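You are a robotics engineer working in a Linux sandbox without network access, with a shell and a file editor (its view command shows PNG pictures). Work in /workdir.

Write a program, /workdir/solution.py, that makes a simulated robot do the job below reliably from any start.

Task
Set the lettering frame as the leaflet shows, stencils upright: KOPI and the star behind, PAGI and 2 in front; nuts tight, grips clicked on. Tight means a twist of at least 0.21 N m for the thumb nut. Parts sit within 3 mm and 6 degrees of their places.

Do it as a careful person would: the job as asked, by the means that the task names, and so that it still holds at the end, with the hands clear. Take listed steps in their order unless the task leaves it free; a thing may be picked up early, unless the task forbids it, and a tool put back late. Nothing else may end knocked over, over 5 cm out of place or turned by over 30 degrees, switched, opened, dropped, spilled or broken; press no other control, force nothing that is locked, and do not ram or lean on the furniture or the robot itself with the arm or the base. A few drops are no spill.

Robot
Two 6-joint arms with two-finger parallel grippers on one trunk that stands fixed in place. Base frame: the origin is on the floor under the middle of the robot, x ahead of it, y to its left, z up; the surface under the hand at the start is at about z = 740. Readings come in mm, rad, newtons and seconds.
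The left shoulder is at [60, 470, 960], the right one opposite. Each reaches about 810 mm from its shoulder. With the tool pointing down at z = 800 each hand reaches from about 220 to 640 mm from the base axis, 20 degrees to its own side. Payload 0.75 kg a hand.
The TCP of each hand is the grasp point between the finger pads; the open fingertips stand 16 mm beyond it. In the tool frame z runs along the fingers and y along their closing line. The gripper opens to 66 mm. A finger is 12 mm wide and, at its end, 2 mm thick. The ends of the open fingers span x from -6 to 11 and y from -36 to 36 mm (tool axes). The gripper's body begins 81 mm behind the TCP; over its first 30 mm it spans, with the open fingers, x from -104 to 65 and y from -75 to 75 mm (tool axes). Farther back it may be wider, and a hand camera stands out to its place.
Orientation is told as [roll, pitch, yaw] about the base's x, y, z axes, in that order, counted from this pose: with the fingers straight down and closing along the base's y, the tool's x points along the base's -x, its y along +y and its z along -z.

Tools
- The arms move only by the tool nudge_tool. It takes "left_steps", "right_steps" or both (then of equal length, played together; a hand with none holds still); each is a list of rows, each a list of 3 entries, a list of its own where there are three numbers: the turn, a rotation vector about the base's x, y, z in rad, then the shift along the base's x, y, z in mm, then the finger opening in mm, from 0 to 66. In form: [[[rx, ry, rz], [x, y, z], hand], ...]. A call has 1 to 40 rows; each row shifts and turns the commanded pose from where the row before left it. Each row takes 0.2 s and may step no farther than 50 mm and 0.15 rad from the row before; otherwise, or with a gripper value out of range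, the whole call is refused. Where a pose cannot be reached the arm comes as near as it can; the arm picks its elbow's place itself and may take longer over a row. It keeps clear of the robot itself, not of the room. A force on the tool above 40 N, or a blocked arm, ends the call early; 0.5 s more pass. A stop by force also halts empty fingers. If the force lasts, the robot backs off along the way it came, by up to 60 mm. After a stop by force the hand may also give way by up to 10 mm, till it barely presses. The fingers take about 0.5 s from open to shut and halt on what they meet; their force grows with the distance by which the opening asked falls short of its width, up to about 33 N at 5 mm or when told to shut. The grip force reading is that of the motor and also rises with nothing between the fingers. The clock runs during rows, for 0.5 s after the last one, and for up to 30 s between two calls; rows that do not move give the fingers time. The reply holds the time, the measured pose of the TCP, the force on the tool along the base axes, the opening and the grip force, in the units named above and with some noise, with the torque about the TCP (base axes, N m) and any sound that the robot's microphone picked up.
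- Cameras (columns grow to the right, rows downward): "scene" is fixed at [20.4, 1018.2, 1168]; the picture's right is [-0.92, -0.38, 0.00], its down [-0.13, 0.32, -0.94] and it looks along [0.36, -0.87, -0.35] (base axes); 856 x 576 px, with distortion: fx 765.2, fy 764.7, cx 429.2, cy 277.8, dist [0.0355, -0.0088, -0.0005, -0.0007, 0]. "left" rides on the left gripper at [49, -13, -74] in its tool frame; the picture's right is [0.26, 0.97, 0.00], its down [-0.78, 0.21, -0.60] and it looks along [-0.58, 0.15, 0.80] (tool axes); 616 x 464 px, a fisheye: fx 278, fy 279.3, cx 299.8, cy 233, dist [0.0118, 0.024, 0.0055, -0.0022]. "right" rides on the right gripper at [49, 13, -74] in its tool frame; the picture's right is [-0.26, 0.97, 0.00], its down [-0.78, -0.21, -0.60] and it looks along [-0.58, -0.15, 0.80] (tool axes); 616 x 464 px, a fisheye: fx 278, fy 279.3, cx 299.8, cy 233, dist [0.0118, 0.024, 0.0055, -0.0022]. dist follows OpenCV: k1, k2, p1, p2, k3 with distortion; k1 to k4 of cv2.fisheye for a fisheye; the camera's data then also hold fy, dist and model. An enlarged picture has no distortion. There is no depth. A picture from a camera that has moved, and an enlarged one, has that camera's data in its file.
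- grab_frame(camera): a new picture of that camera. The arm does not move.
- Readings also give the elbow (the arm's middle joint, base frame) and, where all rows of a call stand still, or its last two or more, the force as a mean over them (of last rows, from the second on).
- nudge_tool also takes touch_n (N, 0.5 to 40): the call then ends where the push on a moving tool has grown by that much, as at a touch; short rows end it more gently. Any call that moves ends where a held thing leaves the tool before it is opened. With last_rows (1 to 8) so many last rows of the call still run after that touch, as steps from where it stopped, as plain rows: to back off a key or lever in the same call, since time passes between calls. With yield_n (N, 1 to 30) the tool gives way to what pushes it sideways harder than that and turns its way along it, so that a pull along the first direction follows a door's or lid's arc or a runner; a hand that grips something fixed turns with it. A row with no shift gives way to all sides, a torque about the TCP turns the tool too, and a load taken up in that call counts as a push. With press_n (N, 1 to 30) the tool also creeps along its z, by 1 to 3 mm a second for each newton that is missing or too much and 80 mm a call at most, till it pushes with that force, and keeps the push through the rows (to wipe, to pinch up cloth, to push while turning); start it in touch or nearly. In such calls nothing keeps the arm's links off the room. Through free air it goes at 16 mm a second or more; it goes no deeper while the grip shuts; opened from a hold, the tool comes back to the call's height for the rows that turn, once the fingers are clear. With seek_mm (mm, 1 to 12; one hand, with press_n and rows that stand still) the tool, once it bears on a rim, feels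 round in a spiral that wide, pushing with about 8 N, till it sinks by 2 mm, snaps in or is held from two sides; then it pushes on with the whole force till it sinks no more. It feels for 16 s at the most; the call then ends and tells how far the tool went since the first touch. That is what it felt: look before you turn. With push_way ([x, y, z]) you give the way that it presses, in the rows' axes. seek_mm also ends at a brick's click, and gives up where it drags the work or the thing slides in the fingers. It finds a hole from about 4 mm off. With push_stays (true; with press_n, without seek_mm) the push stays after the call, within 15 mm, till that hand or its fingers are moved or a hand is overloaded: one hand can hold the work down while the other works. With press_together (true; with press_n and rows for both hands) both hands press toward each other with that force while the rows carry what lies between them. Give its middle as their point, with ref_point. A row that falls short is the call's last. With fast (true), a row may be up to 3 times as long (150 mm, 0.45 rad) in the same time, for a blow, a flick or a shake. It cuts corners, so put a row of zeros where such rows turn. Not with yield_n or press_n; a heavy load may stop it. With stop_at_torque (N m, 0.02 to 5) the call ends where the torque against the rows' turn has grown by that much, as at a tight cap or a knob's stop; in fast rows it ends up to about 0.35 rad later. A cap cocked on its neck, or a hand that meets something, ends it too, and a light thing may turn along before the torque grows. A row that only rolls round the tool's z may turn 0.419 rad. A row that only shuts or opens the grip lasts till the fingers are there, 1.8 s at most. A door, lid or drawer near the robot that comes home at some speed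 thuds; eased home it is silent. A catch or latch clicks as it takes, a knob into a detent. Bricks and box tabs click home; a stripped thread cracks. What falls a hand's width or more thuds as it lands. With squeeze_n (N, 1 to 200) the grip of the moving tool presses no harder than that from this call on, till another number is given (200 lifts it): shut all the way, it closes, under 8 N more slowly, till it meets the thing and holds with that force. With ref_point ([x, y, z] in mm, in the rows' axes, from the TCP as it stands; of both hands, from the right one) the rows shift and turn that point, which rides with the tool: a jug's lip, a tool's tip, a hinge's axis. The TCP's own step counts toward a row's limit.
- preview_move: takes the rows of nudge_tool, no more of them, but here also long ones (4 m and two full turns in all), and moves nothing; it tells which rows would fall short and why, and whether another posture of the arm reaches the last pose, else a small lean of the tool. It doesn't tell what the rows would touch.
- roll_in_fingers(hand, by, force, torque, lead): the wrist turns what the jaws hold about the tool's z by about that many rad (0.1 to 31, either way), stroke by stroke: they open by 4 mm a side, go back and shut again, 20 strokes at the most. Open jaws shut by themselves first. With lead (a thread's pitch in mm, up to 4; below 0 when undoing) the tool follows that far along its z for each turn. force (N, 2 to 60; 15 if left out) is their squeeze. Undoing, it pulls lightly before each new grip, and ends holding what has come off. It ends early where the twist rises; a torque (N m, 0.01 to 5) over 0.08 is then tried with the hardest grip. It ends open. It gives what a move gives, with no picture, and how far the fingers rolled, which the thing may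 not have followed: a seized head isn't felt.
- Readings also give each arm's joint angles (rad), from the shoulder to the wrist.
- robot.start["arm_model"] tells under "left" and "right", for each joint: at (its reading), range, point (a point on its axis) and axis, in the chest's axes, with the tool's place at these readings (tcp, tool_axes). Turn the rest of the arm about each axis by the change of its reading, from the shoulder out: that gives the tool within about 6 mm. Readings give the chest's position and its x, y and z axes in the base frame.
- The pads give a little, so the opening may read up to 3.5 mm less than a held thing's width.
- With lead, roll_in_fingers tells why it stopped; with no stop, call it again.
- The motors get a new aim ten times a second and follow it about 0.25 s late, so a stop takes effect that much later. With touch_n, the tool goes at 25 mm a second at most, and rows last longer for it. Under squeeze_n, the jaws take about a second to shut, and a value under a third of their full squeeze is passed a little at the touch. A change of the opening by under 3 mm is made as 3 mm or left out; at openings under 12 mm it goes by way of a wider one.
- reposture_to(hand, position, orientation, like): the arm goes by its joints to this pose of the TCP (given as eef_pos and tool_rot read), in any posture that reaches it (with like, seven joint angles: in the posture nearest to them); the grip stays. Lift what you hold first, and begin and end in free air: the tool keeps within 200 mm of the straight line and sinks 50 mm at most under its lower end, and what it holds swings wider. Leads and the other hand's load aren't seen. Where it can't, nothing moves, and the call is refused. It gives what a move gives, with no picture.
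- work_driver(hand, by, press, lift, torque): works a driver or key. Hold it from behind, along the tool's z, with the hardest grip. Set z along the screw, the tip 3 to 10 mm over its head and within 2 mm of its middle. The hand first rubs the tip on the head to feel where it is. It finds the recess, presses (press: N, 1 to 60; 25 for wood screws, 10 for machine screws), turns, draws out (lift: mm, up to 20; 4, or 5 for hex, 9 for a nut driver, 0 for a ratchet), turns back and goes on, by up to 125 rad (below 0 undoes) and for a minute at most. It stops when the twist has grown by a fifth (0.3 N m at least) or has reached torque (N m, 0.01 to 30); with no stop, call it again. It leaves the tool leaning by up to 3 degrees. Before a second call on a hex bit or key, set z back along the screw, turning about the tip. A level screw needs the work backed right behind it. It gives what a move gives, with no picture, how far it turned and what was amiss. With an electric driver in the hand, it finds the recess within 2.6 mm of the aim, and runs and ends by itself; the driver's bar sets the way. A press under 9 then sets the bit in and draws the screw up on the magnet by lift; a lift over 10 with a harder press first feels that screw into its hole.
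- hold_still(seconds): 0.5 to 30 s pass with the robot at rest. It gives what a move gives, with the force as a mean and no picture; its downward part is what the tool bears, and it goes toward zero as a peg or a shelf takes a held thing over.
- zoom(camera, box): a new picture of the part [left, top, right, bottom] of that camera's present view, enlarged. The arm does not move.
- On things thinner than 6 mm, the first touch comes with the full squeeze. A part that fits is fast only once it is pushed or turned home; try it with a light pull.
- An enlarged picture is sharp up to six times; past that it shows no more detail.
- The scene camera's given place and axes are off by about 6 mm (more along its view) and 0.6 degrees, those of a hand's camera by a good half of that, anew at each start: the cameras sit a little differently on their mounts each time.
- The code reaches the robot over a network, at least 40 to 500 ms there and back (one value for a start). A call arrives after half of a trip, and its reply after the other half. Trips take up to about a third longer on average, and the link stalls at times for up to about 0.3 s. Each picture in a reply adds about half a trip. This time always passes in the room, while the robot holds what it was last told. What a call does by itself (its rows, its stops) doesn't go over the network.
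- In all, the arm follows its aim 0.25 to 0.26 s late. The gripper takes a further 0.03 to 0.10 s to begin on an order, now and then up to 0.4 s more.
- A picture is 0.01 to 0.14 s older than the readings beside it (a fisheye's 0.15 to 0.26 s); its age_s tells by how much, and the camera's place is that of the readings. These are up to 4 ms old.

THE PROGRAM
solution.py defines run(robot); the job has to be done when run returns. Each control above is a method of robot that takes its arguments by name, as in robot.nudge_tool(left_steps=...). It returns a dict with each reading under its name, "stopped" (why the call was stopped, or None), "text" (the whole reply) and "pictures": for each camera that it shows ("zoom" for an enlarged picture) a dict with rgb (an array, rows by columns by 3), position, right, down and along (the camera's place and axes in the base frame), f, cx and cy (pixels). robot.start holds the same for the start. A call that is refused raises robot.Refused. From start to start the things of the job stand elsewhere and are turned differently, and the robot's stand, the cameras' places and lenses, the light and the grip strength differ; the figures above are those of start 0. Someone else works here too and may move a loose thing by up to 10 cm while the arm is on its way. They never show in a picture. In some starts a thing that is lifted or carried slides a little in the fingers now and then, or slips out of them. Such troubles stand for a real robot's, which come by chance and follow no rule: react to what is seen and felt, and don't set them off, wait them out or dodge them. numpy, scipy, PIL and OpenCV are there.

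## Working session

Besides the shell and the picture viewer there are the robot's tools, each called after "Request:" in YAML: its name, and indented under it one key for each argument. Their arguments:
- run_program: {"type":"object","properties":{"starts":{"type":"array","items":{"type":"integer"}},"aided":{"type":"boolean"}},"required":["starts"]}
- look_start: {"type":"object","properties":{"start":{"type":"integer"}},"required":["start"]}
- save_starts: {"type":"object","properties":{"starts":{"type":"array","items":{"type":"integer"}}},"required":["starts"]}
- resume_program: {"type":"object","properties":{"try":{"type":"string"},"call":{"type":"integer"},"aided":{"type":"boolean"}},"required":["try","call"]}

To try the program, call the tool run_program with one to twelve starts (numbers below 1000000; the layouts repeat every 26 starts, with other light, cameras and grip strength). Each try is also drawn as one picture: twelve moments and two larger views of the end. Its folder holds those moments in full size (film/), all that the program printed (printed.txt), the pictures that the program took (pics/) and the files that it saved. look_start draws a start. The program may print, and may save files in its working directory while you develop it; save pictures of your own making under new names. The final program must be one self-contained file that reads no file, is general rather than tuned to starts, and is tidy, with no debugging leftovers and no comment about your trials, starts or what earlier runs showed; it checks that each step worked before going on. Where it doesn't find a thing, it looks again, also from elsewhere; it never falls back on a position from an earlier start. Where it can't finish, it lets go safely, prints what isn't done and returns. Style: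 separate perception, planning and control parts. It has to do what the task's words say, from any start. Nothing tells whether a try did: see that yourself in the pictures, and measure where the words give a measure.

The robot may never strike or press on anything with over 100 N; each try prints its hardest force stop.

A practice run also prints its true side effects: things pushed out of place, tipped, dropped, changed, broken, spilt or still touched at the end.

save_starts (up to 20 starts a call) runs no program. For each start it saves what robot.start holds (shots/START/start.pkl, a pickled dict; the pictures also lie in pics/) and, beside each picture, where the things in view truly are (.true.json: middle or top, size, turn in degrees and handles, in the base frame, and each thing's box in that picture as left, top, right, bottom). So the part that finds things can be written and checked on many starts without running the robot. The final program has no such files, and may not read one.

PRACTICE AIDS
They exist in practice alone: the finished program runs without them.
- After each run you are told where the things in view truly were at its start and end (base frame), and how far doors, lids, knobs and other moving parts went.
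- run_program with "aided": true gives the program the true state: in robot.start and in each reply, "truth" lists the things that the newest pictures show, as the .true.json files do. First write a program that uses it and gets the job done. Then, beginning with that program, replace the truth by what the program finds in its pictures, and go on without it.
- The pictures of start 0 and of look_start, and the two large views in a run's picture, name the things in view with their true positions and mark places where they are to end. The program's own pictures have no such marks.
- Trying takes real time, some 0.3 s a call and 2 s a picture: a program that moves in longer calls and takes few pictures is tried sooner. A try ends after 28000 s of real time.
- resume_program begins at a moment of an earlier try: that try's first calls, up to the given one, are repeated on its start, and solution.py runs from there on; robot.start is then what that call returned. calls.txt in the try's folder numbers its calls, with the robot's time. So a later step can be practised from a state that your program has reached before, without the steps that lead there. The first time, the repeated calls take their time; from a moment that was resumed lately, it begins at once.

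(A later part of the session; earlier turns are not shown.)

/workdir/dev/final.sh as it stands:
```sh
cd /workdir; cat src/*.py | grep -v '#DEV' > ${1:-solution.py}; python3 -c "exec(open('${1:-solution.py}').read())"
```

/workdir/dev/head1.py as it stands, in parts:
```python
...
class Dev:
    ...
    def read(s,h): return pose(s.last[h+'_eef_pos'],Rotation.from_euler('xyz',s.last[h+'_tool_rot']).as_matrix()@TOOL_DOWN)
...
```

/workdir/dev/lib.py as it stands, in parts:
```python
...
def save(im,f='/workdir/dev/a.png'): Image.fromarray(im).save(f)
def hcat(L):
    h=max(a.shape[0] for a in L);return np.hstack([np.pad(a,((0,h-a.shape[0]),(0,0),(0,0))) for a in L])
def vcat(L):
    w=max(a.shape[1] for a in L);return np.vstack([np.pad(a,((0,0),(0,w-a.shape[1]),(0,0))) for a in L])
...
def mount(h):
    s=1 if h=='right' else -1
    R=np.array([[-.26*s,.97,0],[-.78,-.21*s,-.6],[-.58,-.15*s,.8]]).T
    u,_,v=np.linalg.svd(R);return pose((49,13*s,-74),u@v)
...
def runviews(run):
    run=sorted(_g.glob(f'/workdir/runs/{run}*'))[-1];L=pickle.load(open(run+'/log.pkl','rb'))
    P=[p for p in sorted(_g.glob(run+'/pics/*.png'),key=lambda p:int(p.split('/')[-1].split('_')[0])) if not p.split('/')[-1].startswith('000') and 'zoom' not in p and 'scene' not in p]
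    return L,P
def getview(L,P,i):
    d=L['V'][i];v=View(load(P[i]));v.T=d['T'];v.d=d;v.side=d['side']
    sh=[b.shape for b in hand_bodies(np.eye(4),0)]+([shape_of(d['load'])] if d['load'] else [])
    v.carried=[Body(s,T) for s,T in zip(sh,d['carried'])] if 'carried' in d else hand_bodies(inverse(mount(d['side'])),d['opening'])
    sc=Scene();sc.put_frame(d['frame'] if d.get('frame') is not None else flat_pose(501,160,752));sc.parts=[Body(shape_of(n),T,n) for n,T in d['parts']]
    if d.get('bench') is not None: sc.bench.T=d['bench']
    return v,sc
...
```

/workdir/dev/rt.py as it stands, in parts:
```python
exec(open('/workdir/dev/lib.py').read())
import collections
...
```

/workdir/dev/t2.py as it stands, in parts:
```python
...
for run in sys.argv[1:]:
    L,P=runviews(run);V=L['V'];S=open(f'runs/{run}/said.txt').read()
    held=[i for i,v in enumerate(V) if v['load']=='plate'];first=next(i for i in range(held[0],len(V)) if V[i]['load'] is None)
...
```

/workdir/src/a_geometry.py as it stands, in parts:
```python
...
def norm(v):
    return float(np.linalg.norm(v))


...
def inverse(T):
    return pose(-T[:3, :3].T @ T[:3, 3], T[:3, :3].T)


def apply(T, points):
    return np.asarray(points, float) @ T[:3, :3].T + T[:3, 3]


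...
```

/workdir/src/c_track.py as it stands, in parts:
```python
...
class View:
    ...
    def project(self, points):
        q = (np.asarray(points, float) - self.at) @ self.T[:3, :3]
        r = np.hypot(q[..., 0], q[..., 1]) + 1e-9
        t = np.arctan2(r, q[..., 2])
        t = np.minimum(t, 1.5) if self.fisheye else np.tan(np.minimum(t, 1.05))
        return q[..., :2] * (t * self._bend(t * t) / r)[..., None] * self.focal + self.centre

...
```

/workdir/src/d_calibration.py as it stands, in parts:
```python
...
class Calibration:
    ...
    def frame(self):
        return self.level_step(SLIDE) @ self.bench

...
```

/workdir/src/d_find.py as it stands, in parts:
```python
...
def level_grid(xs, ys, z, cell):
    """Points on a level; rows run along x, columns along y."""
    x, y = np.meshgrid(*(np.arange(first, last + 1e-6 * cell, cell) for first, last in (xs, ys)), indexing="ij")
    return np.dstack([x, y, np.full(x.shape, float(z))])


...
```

Request:
run_program:
  starts: [154,160,161,162,164,165,166,167,169,170,172,173]

```text
start 154: the program ran to its end; ended at 2203 s after 1373 calls; force stops 0; side effects: none; picture: runs/054_start154/film.png
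truly, at the start (base frame, mm): letter k stencil middle [563.0, -212.0, 760.0], turned -90.0 degrees; letter o stencil middle [385.0, -280.0, 760.0], turned -144.0 degrees; letter p stencil middle [646.0, -140.0, 760.0], turned -90.0 degrees; letter i stencil middle [480.0, -212.0, 760.0], turned -90.0 degrees; star stencil middle [646.0, -284.0, 760.0], turned -90.0 degrees; letter p stencil middle [397.0, -140.0, 760.0], turned -90.0 degrees; letter a stencil middle [480.0, -284.0, 760.0], turned -90.0 degrees; letter g stencil middle [646.0, -212.0, 760.0], turned -90.0 degrees; letter i stencil middle [563.0, -140.0, 760.0], turned -90.0 degrees; number two stencil middle [397.0, -212.0, 760.0], turned -90.0 degrees; clamp plate middle [521.0, 435.0, 765.0], turned 0.0 degrees; thumb nut middle [344.0, 279.0, 753.0], turned 39.0 degrees; thumb nut middle [342.0, 83.0, 750.0], turned 146.0 degrees; thumb nut middle [344.0, -37.0, 751.0], turned 27.0 degrees; thumb nut middle [416.0, -6.0, 760.0], turned 17.0 degrees; lifting grip middle [420.0, 58.0, 765.0], turned -34.0 degrees
truly, at the end (base frame, mm): letter k stencil middle [573.0, 188.0, 766.0], turned -91.0 degrees; letter o stencil middle [572.0, 144.0, 766.0], turned -91.0 degrees; letter p stencil middle [495.0, 189.0, 766.0], turned -91.0 degrees; letter i stencil middle [570.0, 55.0, 766.0], turned -91.0 degrees; star stencil middle [568.0, 10.0, 766.0], turned -91.0 degrees; letter p stencil middle [571.0, 100.0, 766.0], turned -91.0 degrees; letter a stencil middle [494.0, 145.0, 766.0], turned -91.0 degrees; letter g stencil middle [494.0, 101.0, 766.0], turned -91.0 degrees; letter i stencil middle [492.0, 56.0, 766.0], turned -92.0 degrees; number two stencil middle [491.0, 12.0, 766.0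], turned -92.0 degrees; clamp plate middle [532.0, 101.0, 779.0], turned 89.0 degrees; thumb nut middle [463.0, -30.0, 792.0], turned 151.0 degrees; thumb nut middle [595.0, -33.0, 792.0], turned -48.0 degrees; thumb nut middle [601.0, 231.0, 792.0], turned -117.0 degrees; thumb nut middle [469.0, 234.0, 792.0], turned -43.0 degrees; lifting grip middle [528.0, -72.0, 782.0], turned 154.0 degrees
OK troubles 2 bugs 0 MB 272

start 160: the program ran to its end; ended at 3011 s after 1528 calls; force stops 0; side effects: none; picture: runs/054_start160/film.png
truly, at the start (base frame, mm): letter k stencil middle [613.0, -262.0, 760.0], turned -90.0 degrees; letter o stencil middle [447.0, -334.0, 760.0], turned -90.0 degrees; letter p stencil middle [696.0, -190.0, 760.0], turned -90.0 degrees; letter i stencil middle [530.0, -262.0, 760.0], turned -90.0 degrees; star stencil middle [701.0, -324.0, 760.0], turned -173.0 degrees; letter p stencil middle [447.0, -190.0, 760.0], turned -90.0 degrees; letter a stencil middle [530.0, -334.0, 760.0], turned -90.0 degrees; letter g stencil middle [696.0, -262.0, 760.0], turned -90.0 degrees; letter i stencil middle [613.0, -190.0, 760.0], turned -90.0 degrees; number two stencil middle [447.0, -262.0, 760.0], turned -90.0 degrees; clamp plate middle [571.0, 385.0, 765.0], turned 0.0 degrees; thumb nut middle [395.0, 159.0, 751.0], turned 111.0 degrees; thumb nut middle [458.0, 252.0, 760.0], turned -100.0 degrees; thumb nut middle [439.0, 100.0, 760.0], turned -29.0 degrees; thumb nut middle [436.0, -53.0, 760.0], turned 84.0 degrees; lifting grip middle [477.0, 150.0, 765.0], turned -2.0 degrees
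truly, at the end (base frame, mm): letter k stencil middle [622.0, 130.0, 766.0], turned -93.0 degrees; letter o stencil middle [620.0, 86.0, 766.0], turned -93.0 degrees; letter p stencil middle [544.0, 134.0, 766.0], turned -92.0 degrees; letter i stencil middle [538.0, 1.0, 766.0], turned -94.0 degrees; star stencil middle [613.0, -47.0, 766.0], turned -93.0 degrees; letter p stencil middle [617.0, 42.0, 766.0], turned -93.0 degrees; letter a stencil middle [542.0, 90.0, 766.0], turned -92.0 degrees; letter g stencil middle [539.0, 46.0, 766.0], turned -93.0 degrees; letter i stencil middle [615.0, -3.0, 766.0], turned -93.0 degrees; number two stencil middle [536.0, -43.0, 766.0], turned -93.0 degrees; clamp plate middle [580.0, 44.0, 779.0], turned -93.0 degrees; thumb nut middle [506.0, -85.0, 792.0], turned -68.0 degrees; thumb nut middle [519.0, 178.0, 792.0], turned -132.0 degrees; thumb nut middle [651.0, 172.0, 792.0], turned -137.0 degrees; thumb nut middle [638.0, -92.0, 792.0], turned 64.0 degrees; lifting grip middle [570.0, -128.0, 782.0], turned 159.0 degrees
OK troubles 2 bugs 0 MB 410

start 161: the program ran to its end; ended at 2414 s after 1566 calls; force stops 0; side effects: none; picture: runs/054_start161/film.png
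truly, at the start (base frame, mm): letter k stencil middle [613.0, -212.0, 760.0], turned -90.0 degrees; letter o stencil middle [451.0, -299.0, 760.0], turned -115.0 degrees; letter p stencil middle [696.0, -140.0, 760.0], turned -90.0 degrees; letter i stencil middle [530.0, -212.0, 760.0], turned -90.0 degrees; star stencil middle [696.0, -284.0, 760.0], turned -90.0 degrees; letter p stencil middle [447.0, -140.0, 760.0], turned -90.0 degrees; letter a stencil middle [530.0, -284.0, 760.0], turned -90.0 degrees; letter g stencil middle [696.0, -212.0, 760.0], turned -90.0 degrees; letter i stencil middle [613.0, -140.0, 760.0], turned -90.0 degrees; number two stencil middle [447.0, -212.0, 760.0], turned -90.0 degrees; clamp plate middle [571.0, 435.0, 765.0], turned 0.0 degrees; thumb nut middle [453.0, 210.0, 760.0], turned -90.0 degrees; thumb nut middle [468.0, 128.0, 760.0], turned 38.0 degrees; thumb nut middle [440.0, 14.0, 760.0], turned -66.0 degrees; thumb nut middle [407.0, 144.0, 760.0], turned -83.0 degrees; lifting grip middle [434.0, 264.0, 765.0], turned -61.0 degrees
truly, at the end (base frame, mm): letter k stencil middle [621.0, 179.0, 766.0], turned -92.0 degrees; letter o stencil middle [619.0, 135.0, 766.0], turned -93.0 degrees; letter p stencil middle [544.0, 183.0, 766.0], turned -93.0 degrees; letter i stencil middle [614.0, 46.0, 766.0], turned -94.0 degrees; star stencil middle [612.0, 1.0, 766.0], turned -93.0 degrees; letter p stencil middle [616.0, 91.0, 766.0], turned -93.0 degrees; letter a stencil middle [541.0, 139.0, 766.0], turned -93.0 degrees; letter g stencil middle [539.0, 95.0, 766.0], turned -93.0 degrees; letter i stencil middle [536.0, 49.0, 766.0], turned -93.0 degrees; number two stencil middle [535.0, 6.0, 766.0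], turned -93.0 degrees; clamp plate middle [578.0, 93.0, 779.0], turned 87.0 degrees; thumb nut middle [650.0, 221.0, 792.0], turned 77.0 degrees; thumb nut middle [518.0, 227.0, 792.0], turned 144.0 degrees; thumb nut middle [637.0, -43.0, 792.0], turned 31.0 degrees; thumb nut middle [505.0, -36.0, 792.0], turned -44.0 degrees; lifting grip middle [586.0, 264.0, 782.0], turned -123.0 degrees
OK troubles 1 bugs 0 MB 437

start 162: the program ran to its end; ended at 2896 s after 1504 calls; force stops 0; side effects: none; picture: runs/054_start162/film.png
truly, at the start (base frame, mm): letter k stencil middle [513.0, -162.0, 760.0], turned -90.0 degrees; letter o stencil middle [347.0, -234.0, 760.0], turned -90.0 degrees; letter p stencil middle [596.0, -90.0, 760.0], turned -90.0 degrees; letter i stencil middle [430.0, -162.0, 760.0], turned -90.0 degrees; star stencil middle [596.0, -253.0, 760.0], turned -89.0 degrees; letter p stencil middle [347.0, -90.0, 760.0], turned -90.0 degrees; letter a stencil middle [430.0, -234.0, 760.0], turned -90.0 degrees; letter g stencil middle [596.0, -162.0, 760.0], turned -90.0 degrees; letter i stencil middle [513.0, -90.0, 760.0], turned -90.0 degrees; number two stencil middle [347.0, -162.0, 760.0], turned -90.0 degrees; clamp plate middle [471.0, 485.0, 765.0], turned 0.0 degrees; thumb nut middle [353.0, 260.0, 760.0], turned -90.0 degrees; thumb nut middle [288.0, 236.0, 754.0], turned 76.0 degrees; thumb nut middle [308.0, 110.0, 760.0], turned 93.0 degrees; thumb nut middle [351.0, 165.0, 760.0], turned -159.0 degrees; lifting grip middle [280.0, 296.0, 753.0], turned -173.0 degrees
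truly, at the end (base frame, mm): letter k stencil middle [533.0, 241.0, 766.0], turned -90.0 degrees; letter o stencil middle [533.0, 196.0, 766.0], turned -91.0 degrees; letter p stencil middle [456.0, 242.0, 766.0], turned -90.0 degrees; letter i stencil middle [532.0, 108.0, 766.0], turned -91.0 degrees; star stencil middle [531.0, 64.0, 766.0], turned -91.0 degrees; letter p stencil middle [532.0, 153.0, 766.0], turned -91.0 degrees; letter a stencil middle [455.0, 198.0, 766.0], turned -91.0 degrees; letter g stencil middle [455.0, 153.0, 766.0], turned -91.0 degrees; letter i stencil middle [454.0, 109.0, 766.0], turned -90.0 degrees; number two stencil middle [453.0, 65.0, 766.0], turned -91.0 degrees; clamp plate middle [494.0, 153.0, 779.0], turned 89.0 degrees; thumb nut middle [426.0, 21.0, 792.0], turned 140.0 degrees; thumb nut middle [561.0, 284.0, 792.0], turned -109.0 degrees; thumb nut middle [558.0, 20.0, 792.0], turned -11.0 degrees; thumb nut middle [429.0, 285.0, 792.0], turned -33.0 degrees; lifting grip middle [496.0, 325.0, 782.0], turned 120.0 degrees
OK troubles 3 bugs 0 MB 271

start 164: the program ran to its end; ended at 1910 s after 1170 calls; force stops 0; side effects: none; picture: runs/054_start164/film.png
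truly, at the start (base frame, mm): letter k stencil middle [513.0, -212.0, 760.0], turned -90.0 degrees; letter o stencil middle [347.0, -284.0, 760.0], turned -90.0 degrees; letter p stencil middle [613.0, -130.0, 760.0], turned 140.0 degrees; letter i stencil middle [430.0, -212.0, 760.0], turned -90.0 degrees; star stencil middle [596.0, -284.0, 760.0], turned -90.0 degrees; letter p stencil middle [354.0, -149.0, 760.0], turned 177.0 degrees; letter a stencil middle [430.0, -284.0, 760.0], turned -90.0 degrees; letter g stencil middle [596.0, -212.0, 760.0], turned -90.0 degrees; letter i stencil middle [513.0, -140.0, 760.0], turned -90.0 degrees; number two stencil middle [347.0, -212.0, 760.0], turned -90.0 degrees; clamp plate middle [471.0, 435.0, 765.0], turned 0.0 degrees; thumb nut middle [307.0, 244.0, 760.0], turned -168.0 degrees; thumb nut middle [365.0, 222.0, 760.0], turned 51.0 degrees; thumb nut middle [333.0, 308.0, 760.0], turned 135.0 degrees; thumb nut middle [295.0, -47.0, 751.0], turned -107.0 degrees; lifting grip middle [330.0, 128.0, 765.0], turned -125.0 degrees
truly, at the end (base frame, mm): letter k stencil middle [505.0, 199.0, 766.0], turned -90.0 degrees; letter o stencil middle [505.0, 156.0, 766.0], turned -91.0 degrees; letter p stencil middle [428.0, 200.0, 766.0], turned -90.0 degrees; letter i stencil middle [505.0, 67.0, 766.0], turned -91.0 degrees; star stencil middle [504.0, 22.0, 766.0], turned -90.0 degrees; letter p stencil middle [504.0, 111.0, 766.0], turned -90.0 degrees; letter a stencil middle [427.0, 156.0, 766.0], turned -90.0 degrees; letter g stencil middle [427.0, 111.0, 766.0], turned -90.0 degrees; letter i stencil middle [427.0, 67.0, 766.0], turned -90.0 degrees; number two stencil middle [427.0, 22.0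, 766.0], turned -90.0 degrees; clamp plate middle [467.0, 111.0, 779.0], turned 90.0 degrees; thumb nut middle [400.0, -21.0, 792.0], turned 107.0 degrees; thumb nut middle [400.0, 243.0, 792.0], turned -77.0 degrees; thumb nut middle [532.0, -21.0, 792.0], turned 83.0 degrees; lifting grip middle [467.0, 283.0, 782.0], turned -170.0 degrees; lifting grip middle [465.0, -61.0, 782.0], turned -22.0 degrees
OK troubles 0 bugs 0 MB 275

start 165: the program ran to its end; ended at 2116 s after 1340 calls; force stops 0; side effects: none; picture: runs/054_start165/film.png
truly, at the start (base frame, mm): letter k stencil middle [513.0, -262.0, 760.0], turned -90.0 degrees; letter o stencil middle [347.0, -334.0, 760.0], turned -90.0 degrees; letter p stencil middle [596.0, -190.0, 760.0], turned -90.0 degrees; letter i stencil middle [430.0, -262.0, 760.0], turned -90.0 degrees; star stencil middle [596.0, -334.0, 760.0], turned -90.0 degrees; letter p stencil middle [333.0, -180.0, 760.0], turned -134.0 degrees; letter a stencil middle [430.0, -334.0, 760.0], turned -90.0 degrees; letter g stencil middle [582.0, -268.0, 760.0], turned 16.0 degrees; letter i stencil middle [498.0, -200.0, 760.0], turned 174.0 degrees; number two stencil middle [347.0, -262.0, 760.0], turned -90.0 degrees; clamp plate middle [471.0, 385.0, 765.0], turned 0.0 degrees; thumb nut middle [290.0, -37.0, 754.0], turned 89.0 degrees; thumb nut middle [360.0, 103.0, 760.0], turned 121.0 degrees; thumb nut middle [353.0, 28.0, 760.0], turned -90.0 degrees; thumb nut middle [332.0, 157.0, 760.0], turned -146.0 degrees; lifting grip middle [345.0, 260.0, 765.0], turned -87.0 degrees
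truly, at the end (base frame, mm): letter k stencil middle [511.0, 154.0, 766.0], turned -90.0 degrees; letter o stencil middle [511.0, 110.0, 766.0], turned -89.0 degrees; letter p stencil middle [433.0, 154.0, 766.0], turned -89.0 degrees; letter i stencil middle [513.0, 20.0, 766.0], turned -90.0 degrees; star stencil middle [513.0, -24.0, 766.0], turned -89.0 degrees; letter p stencil middle [512.0, 65.0, 766.0], turned -89.0 degrees; letter a stencil middle [434.0, 109.0, 766.0], turned -89.0 degrees; letter g stencil middle [434.0, 64.0, 766.0], turned -89.0 degrees; letter i stencil middle [435.0, 19.0, 766.0], turned 90.0 degrees; number two stencil middle [435.0, -25.0, 766.0], turned -89.0 degrees; clamp plate middle [473.0, 65.0, 779.0], turned 90.0 degrees; thumb nut middle [409.0, -68.0, 792.0], turned 13.0 degrees; thumb nut middle [538.0, 197.0, 792.0], turned -52.0 degrees; thumb nut middle [406.0, 196.0, 792.0], turned 63.0 degrees; thumb nut middle [541.0, -67.0, 792.0], turned 170.0 degrees; lifting grip middle [475.0, -108.0, 782.0], turned 141.0 degrees
OK troubles 3 bugs 0 MB 274

start 166: the program ran to its end; ended at 2009 s after 1147 calls; force stops 0; side effects: none; picture: runs/054_start166/film.png
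truly, at the start (base frame, mm): letter k stencil middle [504.0, -119.0, 760.0], turned 167.0 degrees; letter o stencil middle [347.0, -184.0, 760.0], turned -90.0 degrees; letter p stencil middle [596.0, -40.0, 760.0], turned -90.0 degrees; letter i stencil middle [430.0, -112.0, 760.0], turned -90.0 degrees; star stencil middle [615.0, -176.0, 760.0], turned -19.0 degrees; letter p stencil middle [347.0, -40.0, 760.0], turned -90.0 degrees; letter a stencil middle [430.0, -184.0, 760.0], turned -90.0 degrees; letter g stencil middle [596.0, -112.0, 760.0], turned -90.0 degrees; letter i stencil middle [513.0, -40.0, 760.0], turned -90.0 degrees; number two stencil middle [347.0, -112.0, 760.0], turned -90.0 degrees; clamp plate middle [471.0, 535.0, 765.0], turned 0.0 degrees; thumb nut middle [282.0, 305.0, 754.0], turned -89.0 degrees; thumb nut middle [359.0, 264.0, 760.0], turned 107.0 degrees; thumb nut middle [288.0, 233.0, 754.0], turned -47.0 degrees; thumb nut middle [289.0, 68.0, 754.0], turned 93.0 degrees; lifting grip middle [310.0, 394.0, 765.0], turned -87.0 degrees
truly, at the end (base frame, mm): letter k stencil middle [536.0, 294.0, 766.0], turned -90.0 degrees; letter o stencil middle [537.0, 250.0, 766.0], turned -90.0 degrees; letter i stencil middle [537.0, 161.0, 766.0], turned -90.0 degrees; star stencil middle [537.0, 117.0, 766.0], turned -90.0 degrees; letter p stencil middle [537.0, 206.0, 766.0], turned -90.0 degrees; letter a stencil middle [458.0, 250.0, 766.0], turned -90.0 degrees; letter g stencil middle [459.0, 205.0, 766.0], turned -90.0 degrees; letter i stencil middle [459.0, 161.0, 766.0], turned -90.0 degrees; number two stencil middle [459.0, 117.0, 766.0], turned -90.0 degrees; clamp plate middle [498.0, 205.0, 779.0],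 turned 90.0 degrees; thumb nut middle [432.0, 73.0, 792.0], turned 58.0 degrees; thumb nut middle [564.0, 74.0, 792.0], turned -12.0 degrees; thumb nut middle [563.0, 338.0, 792.0], turned -56.0 degrees; thumb nut middle [431.0, 337.0, 792.0], turned -116.0 degrees; lifting grip middle [497.0, 377.0, 782.0], turned 53.0 degrees; lifting grip middle [498.0, 33.0, 782.0], turned 127.0 degrees
OK troubles 1 bugs 0 MB 259

start 167: the program ran to its end; ended at 2282 s after 1212 calls; force stops 0; side effects: none; picture: runs/054_start167/film.png
truly, at the start (base frame, mm): letter k stencil middle [513.0, -262.0, 760.0], turned -90.0 degrees; letter o stencil middle [347.0, -334.0, 760.0], turned -90.0 degrees; letter p stencil middle [596.0, -190.0, 760.0], turned -90.0 degrees; letter i stencil middle [430.0, -262.0, 760.0], turned -90.0 degrees; star stencil middle [590.0, -326.0, 760.0], turned 60.0 degrees; letter p stencil middle [347.0, -190.0, 760.0], turned -90.0 degrees; letter a stencil middle [430.0, -334.0, 760.0], turned -90.0 degrees; letter g stencil middle [596.0, -262.0, 760.0], turned -90.0 degrees; letter i stencil middle [513.0, -190.0, 760.0], turned -90.0 degrees; number two stencil middle [347.0, -262.0, 760.0], turned -90.0 degrees; clamp plate middle [471.0, 385.0, 765.0], turned 0.0 degrees; thumb nut middle [318.0, 188.0, 760.0], turned 167.0 degrees; thumb nut middle [323.0, -106.0, 760.0], turned -166.0 degrees; thumb nut middle [311.0, 30.0, 760.0], turned -60.0 degrees; thumb nut middle [286.0, 96.0, 754.0], turned -135.0 degrees; lifting grip middle [274.0, 252.0, 753.0], turned -164.0 degrees
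truly, at the end (base frame, mm): letter k stencil middle [529.0, 143.0, 766.0], turned -92.0 degrees; letter o stencil middle [527.0, 99.0, 766.0], turned -92.0 degrees; letter p stencil middle [451.0, 146.0, 766.0], turned -92.0 degrees; letter i stencil middle [524.0, 10.0, 766.0], turned -92.0 degrees; star stencil middle [522.0, -35.0, 766.0], turned -92.0 degrees; letter p stencil middle [525.0, 55.0, 766.0], turned -92.0 degrees; letter a stencil middle [449.0, 101.0, 766.0], turned -92.0 degrees; letter g stencil middle [448.0, 57.0, 766.0], turned -92.0 degrees; letter i stencil middle [446.0, 12.0, 766.0], turned -92.0 degrees; number two stencil middle [445.0, -32.0, 766.0], turned -92.0 degrees; clamp plate middle [487.0, 57.0, 779.0], turned 88.0 degrees; thumb nut middle [426.0, 190.0, 792.0], turned -74.0 degrees; thumb nut middle [548.0, -79.0, 792.0], turned -14.0 degrees; thumb nut middle [558.0, 185.0, 792.0], turned 174.0 degrees; thumb nut middle [416.0, -74.0, 792.0], turned 142.0 degrees; lifting grip middle [481.0, -116.0, 782.0], turned -101.0 degrees
OK troubles 1 bugs 0 MB 274

start 169: the program ran to its end; ended at 2572 s after 1542 calls; force stops 0; side effects: none; picture: runs/054_start169/film.png
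truly, at the start (base frame, mm): letter k stencil middle [563.0, -112.0, 760.0], turned -90.0 degrees; letter o stencil middle [397.0, -184.0, 760.0], turned -90.0 degrees; letter p stencil middle [630.0, -28.0, 760.0], turned -23.0 degrees; letter i stencil middle [480.0, -112.0, 760.0], turned -90.0 degrees; star stencil middle [646.0, -184.0, 760.0], turned -90.0 degrees; letter p stencil middle [397.0, -40.0, 760.0], turned -90.0 degrees; letter a stencil middle [480.0, -184.0, 760.0], turned -90.0 degrees; letter g stencil middle [646.0, -112.0, 760.0], turned -90.0 degrees; letter i stencil middle [563.0, -40.0, 760.0], turned -90.0 degrees; number two stencil middle [397.0, -112.0, 760.0], turned -90.0 degrees; clamp plate middle [521.0, 535.0, 765.0], turned 0.0 degrees; thumb nut middle [421.0, 271.0, 760.0], turned -118.0 degrees; thumb nut middle [343.0, 233.0, 750.0], turned -103.0 degrees; thumb nut middle [339.0, 189.0, 754.0], turned 83.0 degrees; thumb nut middle [358.0, 71.0, 760.0], turned -64.0 degrees; lifting grip middle [378.0, 415.0, 765.0], turned 88.0 degrees
truly, at the end (base frame, mm): letter k stencil middle [583.0, 294.0, 766.0], turned -90.0 degrees; letter o stencil middle [583.0, 250.0, 766.0], turned -90.0 degrees; letter p stencil middle [506.0, 293.0, 766.0], turned -90.0 degrees; letter i stencil middle [583.0, 161.0, 766.0], turned -90.0 degrees; star stencil middle [584.0, 117.0, 766.0], turned -90.0 degrees; letter p stencil middle [583.0, 205.0, 766.0], turned -90.0 degrees; letter a stencil middle [506.0, 249.0, 766.0], turned -89.0 degrees; letter g stencil middle [506.0, 205.0, 766.0], turned -90.0 degrees; letter i stencil middle [506.0, 160.0, 766.0], turned -90.0 degrees; number two stencil middle [505.0, 116.0, 766.0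], turned -89.0 degrees; clamp plate middle [545.0, 206.0, 779.0], turned -90.0 degrees; thumb nut middle [478.0, 337.0, 792.0], turned -89.0 degrees; thumb nut middle [611.0, 73.0, 792.0], turned -29.0 degrees; thumb nut middle [479.0, 73.0, 792.0], turned -22.0 degrees; thumb nut middle [610.0, 337.0, 792.0], turned 8.0 degrees; lifting grip middle [544.0, 377.0, 782.0], turned -171.0 degrees
OK troubles 1 bugs 0 MB 271

start 170: the program ran to its end; ended at 2187 s after 1327 calls; force stops 0; side effects: none; picture: runs/054_start170/film.png
truly, at the start (base frame, mm): letter k stencil middle [543.0, -202.0, 760.0], turned 9.0 degrees; letter o stencil middle [397.0, -284.0, 760.0], turned -90.0 degrees; letter p stencil middle [646.0, -140.0, 760.0], turned -90.0 degrees; letter i stencil middle [480.0, -212.0, 760.0], turned -90.0 degrees; star stencil middle [646.0, -284.0, 760.0], turned -90.0 degrees; letter p stencil middle [397.0, -140.0, 760.0], turned -90.0 degrees; letter a stencil middle [480.0, -284.0, 760.0], turned -90.0 degrees; letter g stencil middle [646.0, -212.0, 760.0], turned -90.0 degrees; letter i stencil middle [563.0, -140.0, 760.0], turned -90.0 degrees; number two stencil middle [397.0, -212.0, 760.0], turned -90.0 degrees; clamp plate middle [521.0, 435.0, 765.0], turned 0.0 degrees; thumb nut middle [368.0, 198.0, 760.0], turned -98.0 degrees; thumb nut middle [393.0, 137.0, 760.0], turned -30.0 degrees; thumb nut middle [403.0, 78.0, 760.0], turned -90.0 degrees; thumb nut middle [403.0, 12.0, 760.0], turned -90.0 degrees; lifting grip middle [430.0, 275.0, 765.0], turned 71.0 degrees
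truly, at the end (base frame, mm): letter k stencil middle [580.0, 186.0, 766.0], turned -92.0 degrees; letter o stencil middle [577.0, 142.0, 766.0], turned -93.0 degrees; letter p stencil middle [501.0, 190.0, 766.0], turned -92.0 degrees; letter i stencil middle [574.0, 53.0, 766.0], turned -93.0 degrees; star stencil middle [571.0, 8.0, 766.0], turned -92.0 degrees; letter p stencil middle [576.0, 97.0, 766.0], turned -93.0 degrees; letter a stencil middle [499.0, 145.0, 766.0], turned -92.0 degrees; letter g stencil middle [498.0, 101.0, 766.0], turned -92.0 degrees; letter i stencil middle [496.0, 56.0, 766.0], turned -93.0 degrees; number two stencil middle [493.0, 12.0, 766.0], turned -92.0 degrees; clamp plate middle [537.0, 100.0, 779.0], turned 87.0 degrees; thumb nut middle [608.0, 228.0, 792.0], turned 74.0 degrees; thumb nut middle [597.0, -36.0, 792.0], turned 158.0 degrees; thumb nut middle [465.0, -30.0, 792.0], turned 98.0 degrees; thumb nut middle [476.0, 233.0, 792.0], turned 97.0 degrees; lifting grip middle [544.0, 271.0, 782.0], turned 89.0 degrees
OK troubles 2 bugs 0 MB 271

start 172: the program ran to its end; ended at 1859 s after 1011 calls; force stops 0; side effects: none; picture: runs/054_start172/film.png
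truly, at the start (base frame, mm): letter k stencil middle [513.0, -112.0, 760.0], turned -90.0 degrees; letter o stencil middle [347.0, -184.0, 760.0], turned -90.0 degrees; letter p stencil middle [613.0, -47.0, 760.0], turned -158.0 degrees; letter i stencil middle [430.0, -112.0, 760.0], turned -90.0 degrees; star stencil middle [596.0, -184.0, 760.0], turned -90.0 degrees; letter p stencil middle [347.0, -40.0, 760.0], turned -90.0 degrees; letter a stencil middle [430.0, -184.0, 760.0], turned -90.0 degrees; letter g stencil middle [596.0, -112.0, 760.0], turned -90.0 degrees; letter i stencil middle [520.0, -37.0, 760.0], turned 152.0 degrees; number two stencil middle [347.0, -112.0, 760.0], turned -90.0 degrees; clamp plate middle [471.0, 535.0, 765.0], turned 0.0 degrees; thumb nut middle [344.0, 351.0, 760.0], turned -174.0 degrees; thumb nut middle [323.0, 260.0, 760.0], turned 160.0 degrees; thumb nut middle [353.0, 178.0, 760.0], turned -90.0 degrees; thumb nut middle [288.0, 161.0, 754.0], turned -90.0 degrees; lifting grip middle [370.0, 404.0, 765.0], turned 67.0 degrees
truly, at the end (base frame, mm): letter k stencil middle [534.0, 295.0, 766.0], turned -90.0 degrees; letter o stencil middle [534.0, 251.0, 766.0], turned -90.0 degrees; letter p stencil middle [456.0, 296.0, 766.0], turned -90.0 degrees; letter i stencil middle [456.0, 162.0, 766.0], turned -90.0 degrees; star stencil middle [533.0, 118.0, 766.0], turned -90.0 degrees; letter p stencil middle [533.0, 207.0, 766.0], turned -90.0 degrees; letter a stencil middle [456.0, 251.0, 766.0], turned -90.0 degrees; letter g stencil middle [455.0, 207.0, 766.0], turned -90.0 degrees; letter i stencil middle [533.0, 162.0, 766.0], turned 90.0 degrees; number two stencil middle [456.0, 117.0,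 766.0], turned -91.0 degrees; clamp plate middle [495.0, 206.0, 779.0], turned 90.0 degrees; thumb nut middle [429.0, 339.0, 792.0], turned 170.0 degrees; thumb nut middle [561.0, 338.0, 792.0], turned -126.0 degrees; thumb nut middle [560.0, 74.0, 792.0], turned -160.0 degrees; thumb nut middle [428.0, 75.0, 792.0], turned 71.0 degrees; lifting grip middle [496.0, 379.0, 782.0], turned 172.0 degrees
OK troubles 0 bugs 0 MB 268

start 173: the program ran to its end; ended at 2058 s after 1158 calls; force stops 0; side effects: none; picture: runs/054_start173/film.png
truly, at the start (base frame, mm): letter k stencil middle [513.0, -262.0, 760.0], turned -90.0 degrees; letter o stencil middle [347.0, -334.0, 760.0], turned -90.0 degrees; letter p stencil middle [596.0, -190.0, 760.0], turned -90.0 degrees; letter i stencil middle [430.0, -262.0, 760.0], turned -90.0 degrees; star stencil middle [596.0, -334.0, 760.0], turned -90.0 degrees; letter p stencil middle [347.0, -190.0, 760.0], turned -90.0 degrees; letter a stencil middle [430.0, -334.0, 760.0], turned -90.0 degrees; letter g stencil middle [596.0, -262.0, 760.0], turned -90.0 degrees; letter i stencil middle [525.0, -178.0, 760.0], turned -166.0 degrees; number two stencil middle [347.0, -262.0, 760.0], turned -90.0 degrees; clamp plate middle [471.0, 385.0, 765.0], turned 0.0 degrees; thumb nut middle [308.0, -57.0, 760.0], turned -2.0 degrees; thumb nut middle [296.0, 143.0, 753.0], turned 101.0 degrees; thumb nut middle [314.0, 4.0, 760.0], turned -143.0 degrees; thumb nut middle [357.0, 78.0, 760.0], turned 176.0 degrees; lifting grip middle [353.0, 228.0, 772.0], turned -90.0 degrees
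truly, at the end (base frame, mm): letter k stencil middle [510.0, 156.0, 766.0], turned -91.0 degrees; letter o stencil middle [509.0, 112.0, 766.0], turned -90.0 degrees; letter p stencil middle [431.0, 158.0, 766.0], turned -91.0 degrees; letter i stencil middle [508.0, 22.0, 766.0], turned -91.0 degrees; letter p stencil middle [508.0, 68.0, 766.0], turned -91.0 degrees; letter a stencil middle [431.0, 112.0, 766.0], turned -91.0 degrees; letter g stencil middle [430.0, 68.0, 766.0], turned -90.0 degrees; letter i stencil middle [430.0, 23.0, 766.0], turned -91.0 degrees; number two stencil middle [431.0, -20.0, 766.0], turned -90.0 degrees; clamp plate middle [470.0, 69.0, 779.0], turned 89.0 degrees; thumb nut middle [535.0, -65.0, 792.0], turned 173.0 degrees; thumb nut middle [403.0, -64.0, 792.0], turned -78.0 degrees; thumb nut middle [405.0, 200.0, 792.0], turned 9.0 degrees; thumb nut middle [537.0, 199.0, 792.0], turned -60.0 degrees; lifting grip middle [471.0, 240.0, 782.0], turned -8.0 degrees; lifting grip middle [468.0, -104.0, 782.0], turned -127.0 degrees
OK troubles 1 bugs 0 MB 279
```

```bash
cd /workdir && diff -r src dev/old/src_054 && cat dev/sum.sh && for r in runs/054_*; do echo "== $r snaps $(grep -c snap $r/said.txt) thuds $(grep -c thud $r/said.txt) twists $(grep TIGHTENED $r/said.txt | tail -4 | awk '{printf $2" "}') route $(grep -c ROUTE $r/said.txt) untw $(grep -c UNTWIST $r/said.txt) short $(grep -c 'FELL SHORT' $r/said.txt)"; grep TROUBLE $r/said.txt | cut -c1-120; done
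```

```text
for d in "$@"; do echo == $d; grep -E "TROUBLE|TIGHTENED|heard|DONE|stopped|FELL|BLOCK|swivel" /workdir/runs/$d/said.txt | sed -e 's/TIGHTENED \([0-9.]*\) by \([-0-9]*\) slips \([0-9]\).*/T\1,\2,\3/; s/TROUBLE /!/; s/DONE.*/#/; s/the //g' | cut -c1-110 | paste -sd'|' | sed 's/  */ /g'; done
== runs/054_start154 snaps 2 thuds 0 twists 0.49 0.38 0.38 0.36  route 0 untw 0 short 0
TROUBLE set_stencil the part is not where it was t 361.6
TROUBLE set_nut the nut does not go over its stud t 1049.6
== runs/054_start160 snaps 2 thuds 0 twists 0.34 0.34 0.33 0.42  route 0 untw 0 short 0
TROUBLE set_stencil the stencil has not sunk into its pocket t 658.9
TROUBLE set_stencil the stencil has not sunk into its pocket t 846.4
== runs/054_start161 snaps 2 thuds 0 twists 0.34 0.41 0.32 0.42  route 0 untw 0 short 0
TROUBLE set_stencil the stencil has not sunk into its pocket t 367.6
== runs/054_start162 snaps 2 thuds 0 twists 0.34 0.35 0.38 0.48  route 0 untw 0 short 0
TROUBLE set_stencil the stencil has not sunk into its pocket t 450.5
TROUBLE set_stencil the stencil has not sunk into its pocket t 530.0
TROUBLE set_nut the part is not where it was t 1736.4
== runs/054_start164 snaps 2 thuds 0 twists 0.33 0.36 0.33 0.34  route 0 untw 0 short 0
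== runs/054_start165 snaps 2 thuds 0 twists 0.36 0.33 0.35 0.34  route 0 untw 0 short 0
TROUBLE set_stencil the stencil has not sunk into its pocket t 284.6
TROUBLE set_stencil the stencil has not sunk into its pocket t 505.0
TROUBLE set_nut the nut does not go over its stud t 617.5
== runs/054_start166 snaps 2 thuds 0 twists 0.39 0.40 0.37 0.40  route 0 untw 0 short 0
TROUBLE set_nut the part is not where it was t 768.0
== runs/054_start167 snaps 2 thuds 0 twists 0.34 0.34 0.32 0.42  route 0 untw 0 short 0
TROUBLE set_stencil the stencil has not sunk into its pocket t 389.2
== runs/054_start169 snaps 2 thuds 0 twists 0.43 0.34 0.39 0.38  route 0 untw 0 short 0
TROUBLE set_plate the plate has not sunk onto the stencils t 621.8
== runs/054_start170 snaps 2 thuds 0 twists 0.33 0.34 0.39 0.40  route 0 untw 0 short 0
TROUBLE set_stencil the part is not where it was t 227.5
TROUBLE set_stencil the stencil has not sunk into its pocket t 547.6
== runs/054_start172 snaps 2 thuds 0 twists 0.43 0.35 0.34 0.38  route 0 untw 0 short 0
== runs/054_start173 snaps 2 thuds 0 twists 0.40 0.35 0.35 0.39  route 0 untw 0 short 0
TROUBLE set_nut the part is not where it was t 1302.6
```

View /workdir/runs/054_start165/film.png

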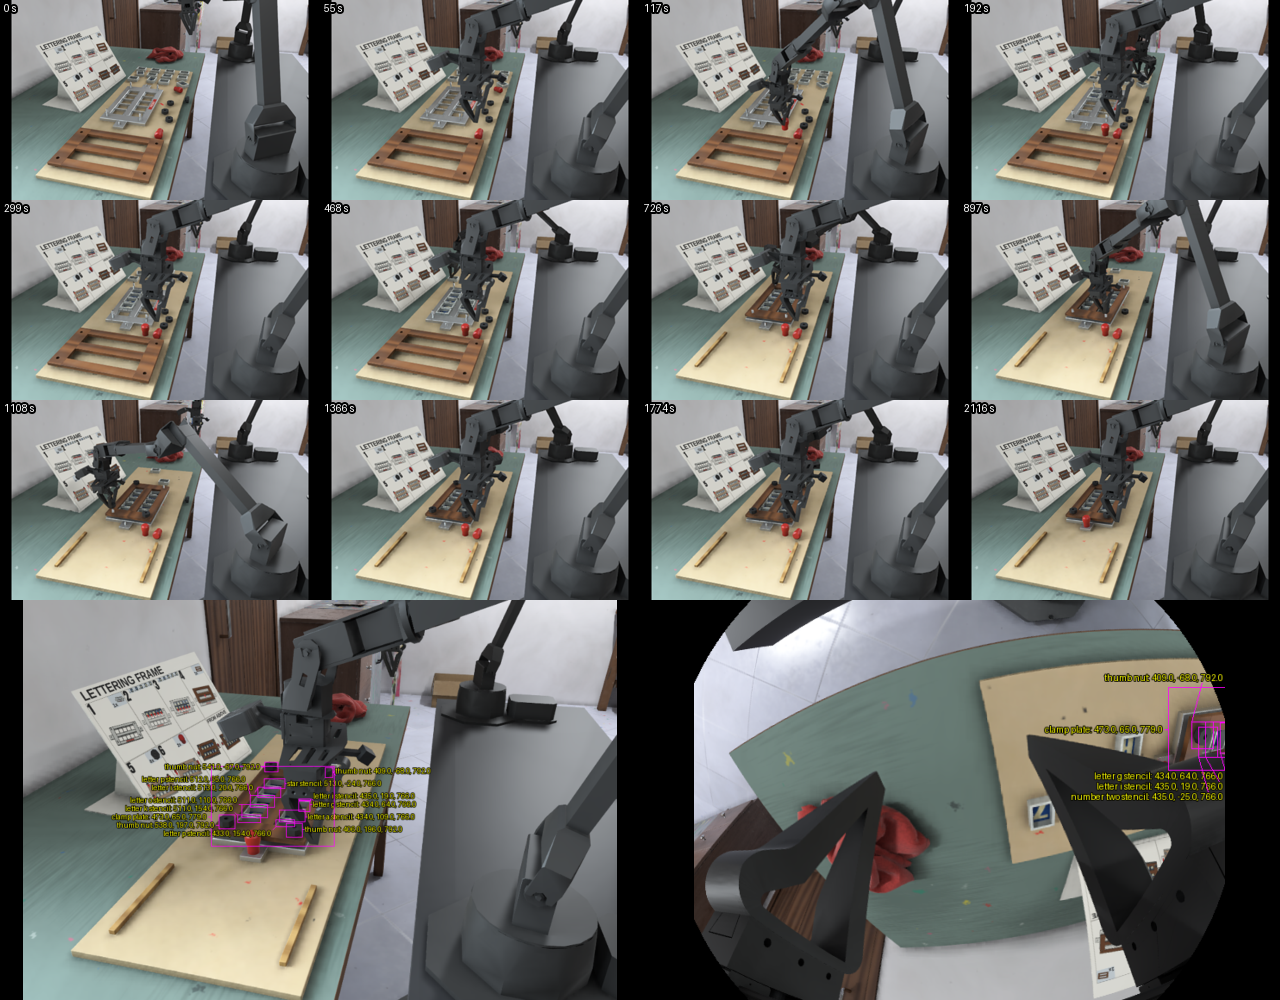

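```bash
cd /workdir && cat > dev/t6.py <<'E'
exec(open('/workdir/dev/lib.py').read())
import re
rows=[]
for run in ('054_start165','054_start172'):
    L,P=runviews(run);row=[]
    for l in open(f'runs/{run}/said.txt'):
        m=re.match(r'\s+seated ([IO]) .*view (\d+)',l)
        if not m: continue
        i=int(m.group(2));v,sc=getview(L,P,i);sc2=getview(L,P,i+1)[1]
        p=min((p for p in sc2.parts if p.name==m.group(1)),key=lambda p:norm(p.at-(v.T@inverse(mount(v.side)))[:3,3]))
        pts=apply(p.T,level_grid((28,-28),(22,-22),-5,-0.2));px=v.project(pts).astype(np.float32)
        im=cv2.remap(v.rgb,px[...,0],px[...,1],cv2.INTER_CUBIC)
        x=(inverse(sc2.frame.T)@p.T)[0,3]
        cv2.putText(im,'%s %s %s'%(run[-3:],p.name,'back' if x>0 else 'front'),(3,14),0,.5,(255,255,0));row.append(im)
    rows.append(hcat(row))
save(vcat(rows))
E
python3 dev/t6.py; grep -n "SYMMETRIC" src/b_models.py
```

```text
82:SIGNS, SYMMETRIC = "KOPI*AG2R7", "OI"
```

View /workdir/dev/a.png

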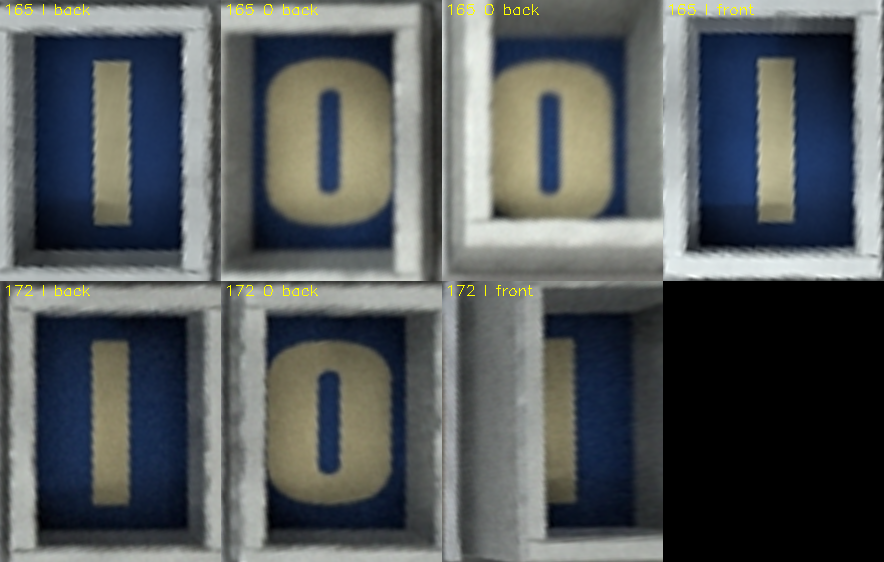

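```bash
cd /workdir && sh dev/final.sh && cp solution.py dev/old/final_055.py && wc -l solution.py && grep -cE "#DEV|say\(|pickle|open\(" solution.py; head -24 solution.py; tail -16 solution.py
```

```text
3244 solution.py
0
"""Sets the lettering frame: ten stencils, the clamp plate, four thumb nuts, two lifting grips.

Perception fits models of the parts to the hands' pictures, which also calibrates the arms.
Planning picks grips, hand-overs and routes. Control moves the arms and checks each step.
Lengths are in mm, angles in rad; poses are 4 x 4 matrices in the robot's base frame.
"""
import contextlib
import copy
import functools
import itertools
import time

import cv2
import numpy as np
from scipy import ndimage
from scipy.linalg import block_diag
from scipy.optimize import linear_sum_assignment
from scipy.spatial import ConvexHull
from scipy.spatial.transform import Rotation

# =====================================================================================
# Geometry
# =====================================================================================

            if not self.is_filled(seat):
                self.attempt(self.set_grip, seat, self.link.snaps)


def run(robot):
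    job = Job(robot)
    steps = job.steps()
    try:
        while steps:
            job.work_through(steps[0][1])
            del steps[0]
        print(f"The lettering frame is set; each nut took at least {min(stud.twist for stud in job.studs):.2f} N m.")
    except MISHAPS as mishap:
        print(f"Stopped: {mishap}. Not done: {', '.join(name for name, _ in steps)}.")
    finally:
        job.leave()
```

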